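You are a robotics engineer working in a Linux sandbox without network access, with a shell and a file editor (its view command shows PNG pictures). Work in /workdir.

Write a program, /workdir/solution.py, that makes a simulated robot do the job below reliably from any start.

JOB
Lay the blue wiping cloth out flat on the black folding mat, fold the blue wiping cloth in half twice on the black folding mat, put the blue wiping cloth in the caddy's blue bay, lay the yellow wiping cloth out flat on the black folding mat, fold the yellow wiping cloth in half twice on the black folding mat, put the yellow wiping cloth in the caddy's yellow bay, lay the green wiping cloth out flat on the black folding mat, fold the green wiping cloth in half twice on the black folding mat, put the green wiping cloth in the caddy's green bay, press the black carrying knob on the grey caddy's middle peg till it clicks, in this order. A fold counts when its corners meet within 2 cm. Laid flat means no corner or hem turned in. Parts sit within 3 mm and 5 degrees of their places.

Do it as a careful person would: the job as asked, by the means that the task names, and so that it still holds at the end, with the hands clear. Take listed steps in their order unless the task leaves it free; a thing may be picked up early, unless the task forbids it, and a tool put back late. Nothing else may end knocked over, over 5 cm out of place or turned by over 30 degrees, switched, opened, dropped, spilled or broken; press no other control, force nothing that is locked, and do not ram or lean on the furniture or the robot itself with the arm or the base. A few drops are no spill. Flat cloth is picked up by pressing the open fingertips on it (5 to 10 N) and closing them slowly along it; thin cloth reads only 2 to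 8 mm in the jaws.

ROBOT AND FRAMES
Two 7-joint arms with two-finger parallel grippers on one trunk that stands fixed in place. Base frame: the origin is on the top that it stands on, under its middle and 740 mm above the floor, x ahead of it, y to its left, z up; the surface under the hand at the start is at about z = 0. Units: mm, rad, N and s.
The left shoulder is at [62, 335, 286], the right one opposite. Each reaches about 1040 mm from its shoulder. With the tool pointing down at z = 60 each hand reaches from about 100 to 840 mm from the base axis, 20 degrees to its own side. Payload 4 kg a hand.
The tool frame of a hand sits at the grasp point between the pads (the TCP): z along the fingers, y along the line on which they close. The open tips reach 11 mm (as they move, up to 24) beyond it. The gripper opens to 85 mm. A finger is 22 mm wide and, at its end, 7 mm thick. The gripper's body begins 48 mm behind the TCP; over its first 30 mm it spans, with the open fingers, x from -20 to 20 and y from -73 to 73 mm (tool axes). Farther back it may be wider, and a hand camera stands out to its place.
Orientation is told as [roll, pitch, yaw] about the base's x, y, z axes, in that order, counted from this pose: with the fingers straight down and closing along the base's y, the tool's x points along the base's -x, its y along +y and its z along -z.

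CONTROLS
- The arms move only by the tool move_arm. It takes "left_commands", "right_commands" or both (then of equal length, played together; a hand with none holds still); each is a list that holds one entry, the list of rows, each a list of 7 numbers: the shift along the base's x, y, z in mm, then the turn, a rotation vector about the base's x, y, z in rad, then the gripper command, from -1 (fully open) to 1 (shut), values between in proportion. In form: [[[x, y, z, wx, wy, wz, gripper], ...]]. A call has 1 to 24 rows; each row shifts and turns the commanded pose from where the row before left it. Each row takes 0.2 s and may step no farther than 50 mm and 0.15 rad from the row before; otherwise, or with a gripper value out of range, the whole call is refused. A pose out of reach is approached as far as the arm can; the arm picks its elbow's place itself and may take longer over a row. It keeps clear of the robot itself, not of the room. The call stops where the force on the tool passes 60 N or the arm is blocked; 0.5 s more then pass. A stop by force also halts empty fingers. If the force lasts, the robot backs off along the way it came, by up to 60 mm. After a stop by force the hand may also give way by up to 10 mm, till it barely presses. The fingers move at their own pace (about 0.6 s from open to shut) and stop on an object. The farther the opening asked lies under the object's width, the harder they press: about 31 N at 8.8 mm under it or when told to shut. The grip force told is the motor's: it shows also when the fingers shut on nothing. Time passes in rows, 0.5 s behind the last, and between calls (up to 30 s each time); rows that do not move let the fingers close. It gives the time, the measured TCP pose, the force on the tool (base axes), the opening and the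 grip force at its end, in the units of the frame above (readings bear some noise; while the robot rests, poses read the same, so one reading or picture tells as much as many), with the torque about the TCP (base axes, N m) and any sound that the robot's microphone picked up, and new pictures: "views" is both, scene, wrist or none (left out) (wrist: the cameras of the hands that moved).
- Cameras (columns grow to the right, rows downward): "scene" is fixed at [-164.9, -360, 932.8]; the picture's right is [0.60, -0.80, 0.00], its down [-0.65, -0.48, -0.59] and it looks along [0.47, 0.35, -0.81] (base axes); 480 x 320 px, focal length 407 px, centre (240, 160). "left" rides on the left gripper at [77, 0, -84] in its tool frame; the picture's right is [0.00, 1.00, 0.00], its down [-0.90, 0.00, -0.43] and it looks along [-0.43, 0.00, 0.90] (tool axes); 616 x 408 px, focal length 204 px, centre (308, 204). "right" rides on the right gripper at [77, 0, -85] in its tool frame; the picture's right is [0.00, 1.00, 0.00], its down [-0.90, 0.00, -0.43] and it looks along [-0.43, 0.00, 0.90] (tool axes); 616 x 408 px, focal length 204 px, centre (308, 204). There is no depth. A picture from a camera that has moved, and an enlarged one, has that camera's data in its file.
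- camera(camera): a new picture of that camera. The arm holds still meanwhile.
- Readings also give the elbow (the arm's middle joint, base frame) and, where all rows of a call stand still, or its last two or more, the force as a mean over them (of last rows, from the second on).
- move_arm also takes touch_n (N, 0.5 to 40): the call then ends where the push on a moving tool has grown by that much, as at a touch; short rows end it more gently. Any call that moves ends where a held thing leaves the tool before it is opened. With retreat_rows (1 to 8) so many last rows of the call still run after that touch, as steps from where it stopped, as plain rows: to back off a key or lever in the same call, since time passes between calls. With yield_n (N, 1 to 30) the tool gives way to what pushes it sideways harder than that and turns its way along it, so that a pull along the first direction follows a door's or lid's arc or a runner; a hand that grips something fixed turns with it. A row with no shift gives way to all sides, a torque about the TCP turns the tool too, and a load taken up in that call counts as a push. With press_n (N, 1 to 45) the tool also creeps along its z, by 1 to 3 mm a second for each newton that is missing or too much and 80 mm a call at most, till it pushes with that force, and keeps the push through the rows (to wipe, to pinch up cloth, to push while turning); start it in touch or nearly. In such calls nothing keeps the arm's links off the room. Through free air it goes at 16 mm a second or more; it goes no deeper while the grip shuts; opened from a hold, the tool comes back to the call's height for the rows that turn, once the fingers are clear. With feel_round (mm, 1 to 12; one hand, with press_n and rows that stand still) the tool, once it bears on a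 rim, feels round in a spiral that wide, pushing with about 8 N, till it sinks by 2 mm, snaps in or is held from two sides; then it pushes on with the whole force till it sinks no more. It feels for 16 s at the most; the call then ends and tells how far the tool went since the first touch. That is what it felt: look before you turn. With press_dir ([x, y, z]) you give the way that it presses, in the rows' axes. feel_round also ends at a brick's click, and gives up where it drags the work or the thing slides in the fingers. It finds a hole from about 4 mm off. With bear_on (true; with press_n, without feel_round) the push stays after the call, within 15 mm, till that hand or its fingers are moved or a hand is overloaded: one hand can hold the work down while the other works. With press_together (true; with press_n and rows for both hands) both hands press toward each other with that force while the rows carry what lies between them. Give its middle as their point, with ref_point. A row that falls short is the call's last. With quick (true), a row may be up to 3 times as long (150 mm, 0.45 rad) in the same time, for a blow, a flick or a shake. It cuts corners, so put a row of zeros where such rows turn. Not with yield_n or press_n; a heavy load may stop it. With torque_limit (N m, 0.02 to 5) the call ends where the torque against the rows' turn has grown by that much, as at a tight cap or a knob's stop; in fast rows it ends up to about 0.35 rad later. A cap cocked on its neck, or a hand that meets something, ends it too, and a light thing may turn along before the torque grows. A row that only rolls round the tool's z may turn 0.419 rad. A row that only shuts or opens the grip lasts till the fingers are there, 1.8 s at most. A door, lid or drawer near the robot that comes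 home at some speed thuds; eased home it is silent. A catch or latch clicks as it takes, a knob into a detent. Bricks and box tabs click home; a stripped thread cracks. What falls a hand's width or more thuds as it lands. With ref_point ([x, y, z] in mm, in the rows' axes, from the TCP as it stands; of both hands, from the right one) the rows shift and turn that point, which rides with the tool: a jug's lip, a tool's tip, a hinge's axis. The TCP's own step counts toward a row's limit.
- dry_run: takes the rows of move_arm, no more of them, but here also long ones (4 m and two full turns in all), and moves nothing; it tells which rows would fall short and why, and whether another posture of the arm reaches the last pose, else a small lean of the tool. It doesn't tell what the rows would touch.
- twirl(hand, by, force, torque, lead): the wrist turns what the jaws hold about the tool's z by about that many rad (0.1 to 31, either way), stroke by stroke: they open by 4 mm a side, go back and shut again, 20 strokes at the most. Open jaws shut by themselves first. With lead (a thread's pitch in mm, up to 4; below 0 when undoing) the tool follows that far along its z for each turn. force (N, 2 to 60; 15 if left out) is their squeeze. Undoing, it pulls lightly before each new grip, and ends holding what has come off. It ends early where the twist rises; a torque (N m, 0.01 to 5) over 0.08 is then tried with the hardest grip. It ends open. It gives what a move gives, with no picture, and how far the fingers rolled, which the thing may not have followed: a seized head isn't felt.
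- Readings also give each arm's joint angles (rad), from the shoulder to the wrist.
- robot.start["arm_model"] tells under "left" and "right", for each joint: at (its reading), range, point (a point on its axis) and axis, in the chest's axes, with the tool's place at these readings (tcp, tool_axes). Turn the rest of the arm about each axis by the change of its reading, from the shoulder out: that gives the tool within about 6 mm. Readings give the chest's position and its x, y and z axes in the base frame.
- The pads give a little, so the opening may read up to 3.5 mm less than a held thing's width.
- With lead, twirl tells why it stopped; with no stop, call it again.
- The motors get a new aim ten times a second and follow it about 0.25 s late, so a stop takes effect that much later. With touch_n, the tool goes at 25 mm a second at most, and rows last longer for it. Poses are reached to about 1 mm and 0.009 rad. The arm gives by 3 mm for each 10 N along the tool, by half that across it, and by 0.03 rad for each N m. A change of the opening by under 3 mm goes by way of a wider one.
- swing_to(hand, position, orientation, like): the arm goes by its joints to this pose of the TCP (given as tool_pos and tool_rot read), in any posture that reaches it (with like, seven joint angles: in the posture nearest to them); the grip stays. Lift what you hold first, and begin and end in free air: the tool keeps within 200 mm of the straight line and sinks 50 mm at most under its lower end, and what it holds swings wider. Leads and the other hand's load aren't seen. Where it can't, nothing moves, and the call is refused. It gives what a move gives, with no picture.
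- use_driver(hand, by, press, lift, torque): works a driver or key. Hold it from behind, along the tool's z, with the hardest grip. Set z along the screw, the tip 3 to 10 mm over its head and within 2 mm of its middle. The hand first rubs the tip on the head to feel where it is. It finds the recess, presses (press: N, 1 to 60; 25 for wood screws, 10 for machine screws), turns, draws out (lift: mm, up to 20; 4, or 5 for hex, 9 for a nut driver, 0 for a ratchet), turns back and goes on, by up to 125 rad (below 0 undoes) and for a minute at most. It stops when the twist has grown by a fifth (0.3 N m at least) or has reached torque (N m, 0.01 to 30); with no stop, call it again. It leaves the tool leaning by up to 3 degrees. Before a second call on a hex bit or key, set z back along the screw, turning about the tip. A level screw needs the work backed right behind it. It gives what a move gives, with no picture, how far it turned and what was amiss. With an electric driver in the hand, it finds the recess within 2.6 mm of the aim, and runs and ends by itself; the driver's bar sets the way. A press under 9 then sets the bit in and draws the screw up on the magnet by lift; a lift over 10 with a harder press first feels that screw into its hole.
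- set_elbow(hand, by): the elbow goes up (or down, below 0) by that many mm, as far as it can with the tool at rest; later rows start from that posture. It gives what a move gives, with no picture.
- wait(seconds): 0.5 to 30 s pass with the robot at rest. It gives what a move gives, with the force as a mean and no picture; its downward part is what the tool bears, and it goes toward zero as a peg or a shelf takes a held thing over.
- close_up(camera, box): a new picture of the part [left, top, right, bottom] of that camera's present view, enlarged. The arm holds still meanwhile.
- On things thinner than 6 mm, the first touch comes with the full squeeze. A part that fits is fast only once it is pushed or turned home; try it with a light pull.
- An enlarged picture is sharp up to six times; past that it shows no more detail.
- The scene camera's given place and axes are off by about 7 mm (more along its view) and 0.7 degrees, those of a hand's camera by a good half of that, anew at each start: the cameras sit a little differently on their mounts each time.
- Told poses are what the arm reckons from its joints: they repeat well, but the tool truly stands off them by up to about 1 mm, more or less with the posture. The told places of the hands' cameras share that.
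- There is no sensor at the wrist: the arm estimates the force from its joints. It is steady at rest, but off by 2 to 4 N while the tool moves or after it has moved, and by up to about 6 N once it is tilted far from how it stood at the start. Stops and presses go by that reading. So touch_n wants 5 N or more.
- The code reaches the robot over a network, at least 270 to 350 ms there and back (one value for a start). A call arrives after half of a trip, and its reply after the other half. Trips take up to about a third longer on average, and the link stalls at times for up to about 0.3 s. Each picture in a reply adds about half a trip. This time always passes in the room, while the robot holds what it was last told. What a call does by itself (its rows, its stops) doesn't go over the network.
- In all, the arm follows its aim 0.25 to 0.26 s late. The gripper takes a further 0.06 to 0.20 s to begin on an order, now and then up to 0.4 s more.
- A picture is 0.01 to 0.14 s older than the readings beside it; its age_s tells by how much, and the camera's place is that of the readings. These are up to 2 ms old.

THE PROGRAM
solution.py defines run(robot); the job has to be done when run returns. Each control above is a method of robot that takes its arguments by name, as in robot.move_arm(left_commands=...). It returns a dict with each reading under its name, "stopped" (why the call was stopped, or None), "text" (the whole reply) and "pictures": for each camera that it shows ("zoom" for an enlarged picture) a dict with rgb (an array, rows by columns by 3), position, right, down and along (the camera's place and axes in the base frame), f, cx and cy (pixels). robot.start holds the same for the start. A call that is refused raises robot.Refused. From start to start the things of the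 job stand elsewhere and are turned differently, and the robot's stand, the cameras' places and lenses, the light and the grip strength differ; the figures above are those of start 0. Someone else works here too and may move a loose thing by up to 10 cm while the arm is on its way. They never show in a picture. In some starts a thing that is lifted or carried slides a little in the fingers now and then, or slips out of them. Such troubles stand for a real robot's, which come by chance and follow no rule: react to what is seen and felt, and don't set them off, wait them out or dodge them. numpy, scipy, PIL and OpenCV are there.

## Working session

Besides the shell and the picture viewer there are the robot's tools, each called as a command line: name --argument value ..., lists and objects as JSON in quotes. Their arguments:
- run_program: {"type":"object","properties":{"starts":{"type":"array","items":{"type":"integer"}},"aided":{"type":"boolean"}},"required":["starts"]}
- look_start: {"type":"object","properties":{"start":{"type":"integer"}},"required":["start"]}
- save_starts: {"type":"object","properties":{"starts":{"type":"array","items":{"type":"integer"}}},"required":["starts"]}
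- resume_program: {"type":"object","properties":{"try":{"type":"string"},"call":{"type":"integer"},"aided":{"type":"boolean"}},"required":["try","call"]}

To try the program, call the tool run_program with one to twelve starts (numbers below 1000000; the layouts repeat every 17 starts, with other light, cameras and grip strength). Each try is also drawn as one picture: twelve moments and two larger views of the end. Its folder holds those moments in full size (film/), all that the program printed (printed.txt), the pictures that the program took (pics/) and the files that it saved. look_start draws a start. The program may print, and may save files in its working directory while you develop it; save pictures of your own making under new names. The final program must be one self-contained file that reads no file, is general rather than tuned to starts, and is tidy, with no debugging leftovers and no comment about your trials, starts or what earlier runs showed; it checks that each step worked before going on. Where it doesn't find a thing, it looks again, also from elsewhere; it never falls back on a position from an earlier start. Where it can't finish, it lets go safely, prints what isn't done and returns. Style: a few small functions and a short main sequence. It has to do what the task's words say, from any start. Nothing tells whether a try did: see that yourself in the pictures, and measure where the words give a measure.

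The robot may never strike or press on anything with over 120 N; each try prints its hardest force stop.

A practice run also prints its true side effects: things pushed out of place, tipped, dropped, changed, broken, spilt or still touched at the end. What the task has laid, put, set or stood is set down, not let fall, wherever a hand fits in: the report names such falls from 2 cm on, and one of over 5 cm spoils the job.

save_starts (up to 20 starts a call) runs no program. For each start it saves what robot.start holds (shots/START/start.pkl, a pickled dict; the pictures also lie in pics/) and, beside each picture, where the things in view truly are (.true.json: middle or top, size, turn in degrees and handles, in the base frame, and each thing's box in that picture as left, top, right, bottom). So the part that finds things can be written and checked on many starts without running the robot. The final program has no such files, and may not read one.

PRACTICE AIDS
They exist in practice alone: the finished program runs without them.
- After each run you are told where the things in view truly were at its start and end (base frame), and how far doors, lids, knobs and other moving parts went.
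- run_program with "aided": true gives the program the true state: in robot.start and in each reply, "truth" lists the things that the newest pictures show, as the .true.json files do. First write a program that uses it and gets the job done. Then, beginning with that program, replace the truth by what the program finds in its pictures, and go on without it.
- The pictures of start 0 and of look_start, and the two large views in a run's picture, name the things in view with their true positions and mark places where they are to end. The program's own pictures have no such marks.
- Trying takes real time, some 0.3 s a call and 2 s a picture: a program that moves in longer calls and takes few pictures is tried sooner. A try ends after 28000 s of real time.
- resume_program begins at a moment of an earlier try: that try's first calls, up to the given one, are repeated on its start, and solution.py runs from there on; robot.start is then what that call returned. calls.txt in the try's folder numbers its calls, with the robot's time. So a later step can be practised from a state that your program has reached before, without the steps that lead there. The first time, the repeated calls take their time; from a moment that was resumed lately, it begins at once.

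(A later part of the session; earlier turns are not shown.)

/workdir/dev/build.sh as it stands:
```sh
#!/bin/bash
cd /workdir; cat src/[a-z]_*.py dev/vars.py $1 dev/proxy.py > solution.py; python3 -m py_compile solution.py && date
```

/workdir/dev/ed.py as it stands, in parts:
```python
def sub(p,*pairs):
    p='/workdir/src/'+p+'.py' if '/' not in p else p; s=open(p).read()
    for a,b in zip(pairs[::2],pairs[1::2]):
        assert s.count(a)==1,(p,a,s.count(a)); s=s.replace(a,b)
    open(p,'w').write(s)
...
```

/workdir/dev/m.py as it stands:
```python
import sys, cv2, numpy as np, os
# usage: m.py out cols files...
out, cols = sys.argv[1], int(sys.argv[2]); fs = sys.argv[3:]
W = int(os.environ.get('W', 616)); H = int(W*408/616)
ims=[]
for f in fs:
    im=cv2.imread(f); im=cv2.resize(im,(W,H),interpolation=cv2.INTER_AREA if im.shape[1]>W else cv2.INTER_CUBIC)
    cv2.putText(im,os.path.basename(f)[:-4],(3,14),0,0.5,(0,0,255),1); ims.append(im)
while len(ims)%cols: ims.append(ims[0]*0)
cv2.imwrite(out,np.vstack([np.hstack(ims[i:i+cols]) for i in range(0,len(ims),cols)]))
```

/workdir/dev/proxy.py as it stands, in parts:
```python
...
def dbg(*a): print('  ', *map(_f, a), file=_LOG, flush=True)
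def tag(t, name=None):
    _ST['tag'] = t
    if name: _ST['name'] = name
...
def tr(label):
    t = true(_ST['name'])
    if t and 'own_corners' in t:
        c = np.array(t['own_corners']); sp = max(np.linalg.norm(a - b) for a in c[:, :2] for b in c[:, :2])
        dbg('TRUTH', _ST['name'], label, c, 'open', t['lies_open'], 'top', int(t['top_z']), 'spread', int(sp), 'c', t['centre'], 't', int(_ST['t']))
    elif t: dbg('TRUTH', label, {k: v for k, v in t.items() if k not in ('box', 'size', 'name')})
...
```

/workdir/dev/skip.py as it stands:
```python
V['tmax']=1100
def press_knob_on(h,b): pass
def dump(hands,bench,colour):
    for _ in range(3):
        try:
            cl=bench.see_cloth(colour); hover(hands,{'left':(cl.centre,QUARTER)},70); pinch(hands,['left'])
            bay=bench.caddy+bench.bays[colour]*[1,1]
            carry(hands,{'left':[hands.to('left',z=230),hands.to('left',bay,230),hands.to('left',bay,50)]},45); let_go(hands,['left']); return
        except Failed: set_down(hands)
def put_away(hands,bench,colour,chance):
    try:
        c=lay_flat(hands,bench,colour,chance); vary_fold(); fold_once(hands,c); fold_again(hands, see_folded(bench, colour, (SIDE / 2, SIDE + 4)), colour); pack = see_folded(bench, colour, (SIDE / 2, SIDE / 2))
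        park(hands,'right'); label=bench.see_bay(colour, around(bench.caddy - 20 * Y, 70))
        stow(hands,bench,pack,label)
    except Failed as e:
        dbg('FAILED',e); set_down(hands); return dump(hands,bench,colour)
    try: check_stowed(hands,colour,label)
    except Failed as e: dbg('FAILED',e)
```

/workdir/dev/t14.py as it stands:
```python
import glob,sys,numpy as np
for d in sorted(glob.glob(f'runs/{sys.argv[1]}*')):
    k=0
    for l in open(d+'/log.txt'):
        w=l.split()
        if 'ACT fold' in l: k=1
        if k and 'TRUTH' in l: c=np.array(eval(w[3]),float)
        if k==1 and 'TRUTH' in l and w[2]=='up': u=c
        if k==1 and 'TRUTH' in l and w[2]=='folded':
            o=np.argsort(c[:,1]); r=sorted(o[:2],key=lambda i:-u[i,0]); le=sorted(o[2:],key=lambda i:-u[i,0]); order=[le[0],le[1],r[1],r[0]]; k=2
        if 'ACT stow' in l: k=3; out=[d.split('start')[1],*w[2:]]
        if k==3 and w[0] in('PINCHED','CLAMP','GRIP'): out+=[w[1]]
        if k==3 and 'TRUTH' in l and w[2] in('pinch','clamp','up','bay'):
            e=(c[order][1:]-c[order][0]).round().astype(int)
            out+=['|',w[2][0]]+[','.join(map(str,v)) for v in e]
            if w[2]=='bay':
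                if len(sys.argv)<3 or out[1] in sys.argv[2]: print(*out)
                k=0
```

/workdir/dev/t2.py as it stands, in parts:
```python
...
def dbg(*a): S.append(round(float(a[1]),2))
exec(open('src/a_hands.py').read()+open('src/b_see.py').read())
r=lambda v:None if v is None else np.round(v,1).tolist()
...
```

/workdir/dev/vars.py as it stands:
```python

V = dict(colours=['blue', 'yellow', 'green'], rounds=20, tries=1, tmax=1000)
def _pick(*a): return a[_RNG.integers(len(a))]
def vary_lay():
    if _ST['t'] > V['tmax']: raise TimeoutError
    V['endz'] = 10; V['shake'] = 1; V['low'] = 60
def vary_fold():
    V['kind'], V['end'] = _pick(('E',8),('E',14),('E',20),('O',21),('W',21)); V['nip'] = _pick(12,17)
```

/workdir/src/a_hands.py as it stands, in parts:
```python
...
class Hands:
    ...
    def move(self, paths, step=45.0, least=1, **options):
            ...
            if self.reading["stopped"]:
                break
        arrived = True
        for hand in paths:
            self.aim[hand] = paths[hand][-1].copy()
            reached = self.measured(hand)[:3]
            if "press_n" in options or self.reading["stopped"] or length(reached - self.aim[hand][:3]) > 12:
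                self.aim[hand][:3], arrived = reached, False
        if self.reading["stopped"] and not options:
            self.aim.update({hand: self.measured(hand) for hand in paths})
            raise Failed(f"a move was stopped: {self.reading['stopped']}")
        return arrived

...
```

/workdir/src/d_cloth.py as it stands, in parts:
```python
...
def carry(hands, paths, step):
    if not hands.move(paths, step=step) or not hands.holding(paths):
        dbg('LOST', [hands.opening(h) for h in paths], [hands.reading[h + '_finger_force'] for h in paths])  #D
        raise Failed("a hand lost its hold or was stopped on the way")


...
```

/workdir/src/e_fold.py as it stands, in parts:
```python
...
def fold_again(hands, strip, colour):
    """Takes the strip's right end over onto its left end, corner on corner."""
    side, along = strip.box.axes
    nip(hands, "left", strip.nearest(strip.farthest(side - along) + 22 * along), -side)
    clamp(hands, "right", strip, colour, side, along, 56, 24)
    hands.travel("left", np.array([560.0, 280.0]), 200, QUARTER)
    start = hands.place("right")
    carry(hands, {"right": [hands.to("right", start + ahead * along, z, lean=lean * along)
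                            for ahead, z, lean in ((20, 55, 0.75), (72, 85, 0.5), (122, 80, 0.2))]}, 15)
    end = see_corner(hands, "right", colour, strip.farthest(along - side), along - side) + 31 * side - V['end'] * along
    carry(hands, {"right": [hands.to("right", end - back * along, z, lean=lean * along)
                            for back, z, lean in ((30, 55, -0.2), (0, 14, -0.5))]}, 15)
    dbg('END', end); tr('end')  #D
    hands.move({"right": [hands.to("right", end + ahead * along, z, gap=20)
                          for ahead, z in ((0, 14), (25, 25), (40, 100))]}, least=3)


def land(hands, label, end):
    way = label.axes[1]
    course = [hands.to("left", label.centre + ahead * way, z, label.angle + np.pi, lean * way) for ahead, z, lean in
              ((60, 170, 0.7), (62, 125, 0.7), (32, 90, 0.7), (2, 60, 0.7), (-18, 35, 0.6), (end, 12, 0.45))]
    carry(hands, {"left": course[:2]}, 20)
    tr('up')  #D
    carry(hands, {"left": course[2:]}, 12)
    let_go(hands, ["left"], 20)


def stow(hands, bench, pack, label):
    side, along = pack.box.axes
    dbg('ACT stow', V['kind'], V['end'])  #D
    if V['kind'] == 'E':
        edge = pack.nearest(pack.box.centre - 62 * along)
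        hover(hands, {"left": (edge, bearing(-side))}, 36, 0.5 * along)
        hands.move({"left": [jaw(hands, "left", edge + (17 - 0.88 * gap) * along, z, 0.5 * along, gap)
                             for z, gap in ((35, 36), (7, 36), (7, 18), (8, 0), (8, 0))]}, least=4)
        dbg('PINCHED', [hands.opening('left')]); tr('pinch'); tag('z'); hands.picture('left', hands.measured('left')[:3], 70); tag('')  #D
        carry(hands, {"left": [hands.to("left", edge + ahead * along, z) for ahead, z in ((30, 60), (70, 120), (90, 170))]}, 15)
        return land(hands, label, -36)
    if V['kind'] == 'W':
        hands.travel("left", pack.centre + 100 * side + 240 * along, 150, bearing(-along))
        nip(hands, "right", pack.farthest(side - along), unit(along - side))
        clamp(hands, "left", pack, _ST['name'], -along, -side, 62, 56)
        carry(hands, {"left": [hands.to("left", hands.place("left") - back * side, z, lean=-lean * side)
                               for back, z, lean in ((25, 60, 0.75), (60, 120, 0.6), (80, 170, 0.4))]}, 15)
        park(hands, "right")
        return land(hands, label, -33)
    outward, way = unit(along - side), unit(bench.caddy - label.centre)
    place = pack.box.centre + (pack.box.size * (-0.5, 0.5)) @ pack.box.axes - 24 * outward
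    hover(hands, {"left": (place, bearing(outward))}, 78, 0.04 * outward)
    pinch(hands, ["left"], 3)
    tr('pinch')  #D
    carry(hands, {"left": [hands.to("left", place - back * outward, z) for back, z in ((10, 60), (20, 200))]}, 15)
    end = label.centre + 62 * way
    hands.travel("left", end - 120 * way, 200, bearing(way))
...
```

```bash
cd /workdir && grep -B1 'force on the tool passed' runs/084_start1/log.txt | grep -v '^--' | sed 's/the force on the tool passed its limit//; s/(the readings.*//' | paste - - | cut -c1-220; grep -l 'force on the tool passed' runs/0[4-8]*/log.txt | xargs grep -c 'force on the tool passed'; grep -B1 'left the tool' runs/084_start1/log.txt | grep '^#' | cut -c1-140
```

```text
#74 [302] t=207.9 move_  l=[369,10,259] y-2.1 F[0,0,0] o=0.9/0.1 e[166,222] r=[328,-140,257] y1.6 F[0,0,0] o=0.0/34.6 e[98,-289]	   TEXT stopped in row 11 (right hand):  at 60 N 
   FAILED a move was stopped: stopped in row 11 (right hand):  at 60 N 	#107 [439] t=282.3 move_  l=[404,-8,287] y-1.7 F[0,-1,-4] o=2.0/8.1 e[170,189] r=[377,-148,267] y1.7 F[0,0,0] o=0.0/34.4 e[145,-310]
   TEXT stopped in row 12 (right hand):  at 60 N 	   FAILED a move was stopped: stopped in row 12 (right hand):  at 60 N 
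#146 [628] t=377.8 move_  r=[384,-78,237] y-0.6 F[-2,1,-21] o=41.1/0.2 e[178,-264]	   TEXT stopped in row 8 (right hand):  at 62 N 
   FAILED a move was stopped: stopped in row 8 (right hand):  at 62 N 	#147 [635] t=380.0 move_  r=[373,-89,238] y-0.7 F[0,2,-23] o=40.5/0.1 e[169,-269]
   TEXT stopped in row 2 (right hand):  at 72 N 	#148 [642] t=382.1 move_  r=[368,-93,239] y-0.8 F[0,1,-24] o=37.6/0.1 e[160,-274]
   TEXT stopped in row 2 (right hand):  at 68 N 	#149 [648] t=384.2 move_  r=[368,-95,238] y-0.8 F[0,2,-25] o=44.4/0.1 e[158,-276]
   TEXT stopped in row 2 (right hand):  at 69 N 	#150 [655] t=386.5 move_ yellow_see r=[364,-96,239] y-0.9 F[1,2,-25] o=40.0/0.1 e[156,-278]
   TEXT stopped in row 2 (right hand):  at 78 N 	   FAILED a move was stopped: stopped in row 2 (right hand):  at 78 N 
#151 [662] t=388.4 move_ yellow_see r=[365,-96,239] y-0.9 F[1,2,-25] o=39.6/0.0 e[155,-279]	   TEXT stopped in row 2 (right hand):  at 69 N 
#152 [669] t=390.4 move_ yellow_see r=[364,-98,240] y-0.9 F[0,2,-27] o=39.6/0.0 e[157,-279]	   TEXT stopped in row 2 (right hand):  at 77 N 
#153 [675] t=392.4 move_ yellow_see r=[363,-98,239] y-0.9 F[1,3,-28] o=44.0/0.1 e[157,-280]	   TEXT stopped in row 2 (right hand):  at 79 N 
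#154 [681] t=394.2 move_ green_see r=[362,-99,240] y-0.9 F[1,4,-30] o=42.8/0.1 e[157,-282]	   TEXT stopped in row 2 (right hand):  at 81 N 
   FAILED a move was stopped: stopped in row 2 (right hand):  at 81 N 	#155 [687] t=396.1 move_ green_see r=[362,-99,240] y-0.9 F[0,2,-28] o=43.5/0.0 e[158,-283]
   TEXT stopped in row 2 (right hand):  at 78 N 	#156 [691] t=397.4 move_ green_see r=[363,-100,242] y-0.9 F[2,3,-30] o=43.2/0.0 e[158,-284]
   TEXT stopped in row 2 (right hand):  at 78 N 	#157 [695] t=398.5 move_ green_see r=[361,-99,240] y-0.9 F[3,3,-32] o=43.2/0.0 e[156,-286]
   TEXT stopped in row 2 (right hand):  at 67 N 	
runs/045_start1/log.txt:1
runs/045_start5/log.txt:1
runs/045_start8/log.txt:1
runs/048_start10/log.txt:1
runs/050_start3/log.txt:1
runs/084_start1/log.txt:19
#47 [202] t=146.4 move_  l=[446,-112,124] y-3.1 F[0,0,0] o=0.9/0.0 e[247,89] r=[264,-166,119] y-3.0 F[0,0,-1] o=1.5/43.0 e[159,-305]
#61 [243] t=181.0 move_  l=[367,1,208] y-1.6 F[0,-2,-6] o=1.5/40.5 e[175,201] r=[400,-141,236] y1.7 F[0,0,1] o=0.0/34.8 e[144,-260]
#85 [344] t=230.9 move_  l=[362,8,231] y-2.0 F[1,-1,1] o=2.0/43.2 e[161,209] r=[347,-118,232] y1.7 F[0,0,2] o=0.0/24.6 e[115,-264]
#97 [402] t=258.4 move_  r=[369,-106,246] y-2.7 F[0,1,0] o=0.3/0.0 e[156,-293]
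#120 [490] t=312.5 move_  l=[430,21,159] y-2.9 F[1,0,3] o=2.0/42.2 e[211,170] r=[386,-103,158] y1.3 F[0,0,0] o=0.0/34.8 e[204,-259]
#133 [540] t=338.3 move_  l=[374,1,249] y-1.8 F[0,-4,-14] o=2.0/42.2 e[112,128] r=[370,-135,278] y1.5 F[0,0,0] o=0.0/34.5 e[130,-301]
#145 [616] t=373.3 move_  r=[389,-76,230] y-0.6 F[-1,0,-12] o=0.0/42.3 e[183,-257]
```

```bash
cd /workdir && sed -n '/^#134 /,/^#147 /p' runs/084_start1/log.txt | cut -c1-170 | grep -v TEXT; ls runs/084_start1/film | tail -4; W=520 python3 dev/m.py v/a.png 2 $(ls runs/084_start1/film/* | tail -2)
```

```text
#134 [550] t=340.7 move_  l=[377,3,102] y-1.8 F[0,0,0] o=2.0/42.6 e[146,70] r=[370,-135,94] y1.5 F[0,0,0] o=0.0/34.2 e[229,-244]
#135 [564] t=344.1 move_  l=[374,2,44] y-1.8 F[0,-1,0] o=2.0/42.9 e[168,48] r=[370,-136,43] y1.5 F[0,0,0] o=0.0/34.7 e[265,-219]
#136 [571] t=346.9 move_  l=[373,1,145] y-1.8 F[0,0,0] o=44.0/0.0 e[133,89] r=[370,-136,144] y1.5 F[0,-1,0] o=44.4/0.1 e[195,-265]
#137 [572] t=348.4 move_ blue_see l=[373,131,143] y-1.8 F[0,0,0] o=44.0/0.0 e[144,150]
#138 [573] t=349.6 move_ blue_see l=[420,200,224] y-1.6 F[0,0,0] o=44.0/0.0 e[139,199]
#139 [574] t=351.1 move_ blue_see r=[361,-68,329] y1.5 F[0,0,-1] o=44.4/0.0 e[137,-283]
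#140 [575] t=351.1 close blue_see 
   TRUTH blue see [[394,81,14],[388,-53,2],[328,-78,3],[349,35,38]] open 0.20 top 49 spread 172 c [363,-6,16] t 351
   ACT draw 60
#141 [586] t=364.8 swing  r=[381,-50,174] y-0.6 F[0,0,0] o=44.4/0.2 e[202,-230]
#142 [587] t=366.0 move_  r=[380,-50,115] y-0.6 F[0,0,0] o=44.4/0.0 e[231,-209]
#143 [591] t=367.8 move_  r=[381,-49,28] y-0.6 F[0,0,2] o=44.9/0.4 e[276,-167]
#144 [605] t=370.8 move_  r=[382,-50,30] y-0.6 F[1,0,7] o=7.7/25.4 e[274,-169]
   PINCHED [7.7] [25]
#145 [616] t=373.3 move_  r=[389,-76,230] y-0.6 F[-1,0,-12] o=0.0/42.3 e[183,-257]
   FAILED a move was stopped: stopped in row 9 (right hand): the held thing left the tool; the commanded pose is now the measured one
#146 [628] t=377.8 move_  r=[384,-78,237] y-0.6 F[-2,1,-21] o=41.1/0.2 e[178,-264]
   FAILED a move was stopped: stopped in row 8 (right hand): the force on the tool passed its limit at 62 N (the readings are from after the stop); the commanded pose is 
#147 [635] t=380.0 move_  r=[373,-89,238] y-0.7 F[0,2,-23] o=40.5/0.1 e[169,-269]
08_256s.png
09_303s.png
10_365s.png
11_408s.png
```

View /workdir/v/a.png

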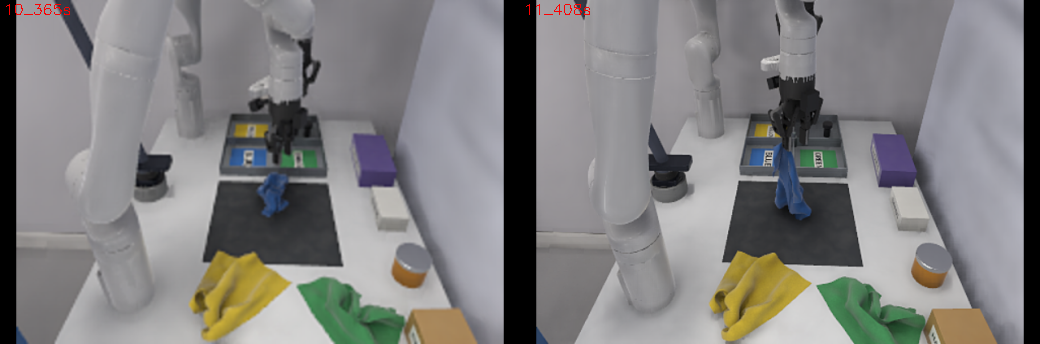

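```bash
cd /workdir && cat > /tmp/p.py <<'E'
exec(open('dev/ed.py').read())
sub('src/a_hands.py','''        if self.reading["stopped"] and not options:
''','''        if self.reading["stopped"] and not options and "left the tool" not in self.reading["stopped"]:
''')
sub('src/e_fold.py','''((60, 170, 0.7), (62, 125, 0.7), (32, 90, 0.7), (2, 60, 0.7), (-18, 35, 0.6), (end, 12, 0.45))]''',
'''((104, 175, 0.7), (104, 135, 0.7), (50, 105, 0.7), (10, 72, 0.7), (-22, 36, 0.65), (end, 12, 0.45))]''',
'''    carry(hands, {"left": course[2:]}, 12)
''','''    carry(hands, {"left": course[2:5]}, 12)
    tr('comb'); tag('z'); hands.robot.camera(camera='left'); tag('')  #D
    carry(hands, {"left": course[5:]}, 12)
    tr('laid')  #D
''',
'''(17 - 0.88 * gap)''','''(V['bite'] - 0.88 * gap)''',
'''dbg('ACT stow', V['kind'], V['end'])''','''dbg('ACT stow', V['kind'], V['end'], V['bite'])''',
'''return land(hands, label, -36)''','''return land(hands, label, V['bite'] - 58)''',
'''land(hands, label, -33)''','''land(hands, label, -38)''',
'''+ 31 * side - V''','''+ 34 * side - V''')
sub('dev/vars.py',"""V['kind'], V['end'] = _pick(('E',8),('E',14),('E',20),('O',21),('W',21)); V['nip'] = _pick(12,17)""","""V['kind'], V['end'], V['bite'] = _pick(('E',15,20),('E',15,28),('E',15,28),('W',17,0),('W',17,0)); V['nip'] = 14""")
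sub('dev/t14.py',"('pinch','clamp','up','bay')","('pinch','clamp','comb','laid','bay')")
E
python3 /tmp/p.py; cat dev/ed.py; (cat dev/skip.py; echo "V['colours']=['blue']; V['tmax']=330") > dev/one.py; dev/build.sh dev/one.py; for n in 050 056 084; do for d in runs/${n}_*; do echo -n "${d##*start}:$(grep -m1 -B3 'ACT fold' $d/log.txt | grep -o ' t [0-9]*$' | tail -1) "; done; echo; done; grep -n "def run" -A32 src/f_knob.py
```

```text
def sub(p,*pairs):
    p='/workdir/src/'+p+'.py' if '/' not in p else p; s=open(p).read()
    for a,b in zip(pairs[::2],pairs[1::2]):
        assert s.count(a)==1,(p,a,s.count(a)); s=s.replace(a,b)
    open(p,'w').write(s)
def span(p,a,b,new):
    p='/workdir/src/'+p+'.py' if '/' not in p else p; s=open(p).read(); i=s.index(a); j=s.index(b,i+1) if b else len(s)
    open(p,'w').write(s[:i]+new+s[j:])
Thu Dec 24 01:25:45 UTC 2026
0: t 220 1: t 188 10: t 865 11: t 250 12: t 225 13: t 240 15: t 338 2: t 321 3: t 324 5: t 242 7: t 189 9: t 211 
17: t 365 18: t 245 19: t 336 21: t 290 22: 23: t 173 24: 25: t 234 27: t 280 28: t 242 31: t 206 33: t 196 
0: t 303 1: 10: t 347 11: t 276 12: t 786 14: t 267 2: t 274 4: t 420 5: t 311 6: t 206 7: t 195 9: t 218 
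77:def run(robot):
78-    hands, chance = Hands(robot), np.random.default_rng(0)
79-    to_do = [f"folding and stowing the {colour} cloth" for colour in HUES] + ["pressing the knob on"]
80-    try:
81-        bench = Bench(hands)
82-        for colour in V['colours']:
83-            put_away(hands, bench, colour, chance)
84-            to_do.pop(0)
85-        press_knob_on(hands, bench)
86-        dbg('DONE'); tag('final'); look(hands, "left", bench.caddy, 190, turned=1)  #D
87-    except (Failed, robot.Refused) as trouble:
88-        print(f"Stopped: {trouble}. Not done: {', '.join(to_do)}.")
89-        set_down(hands)
```

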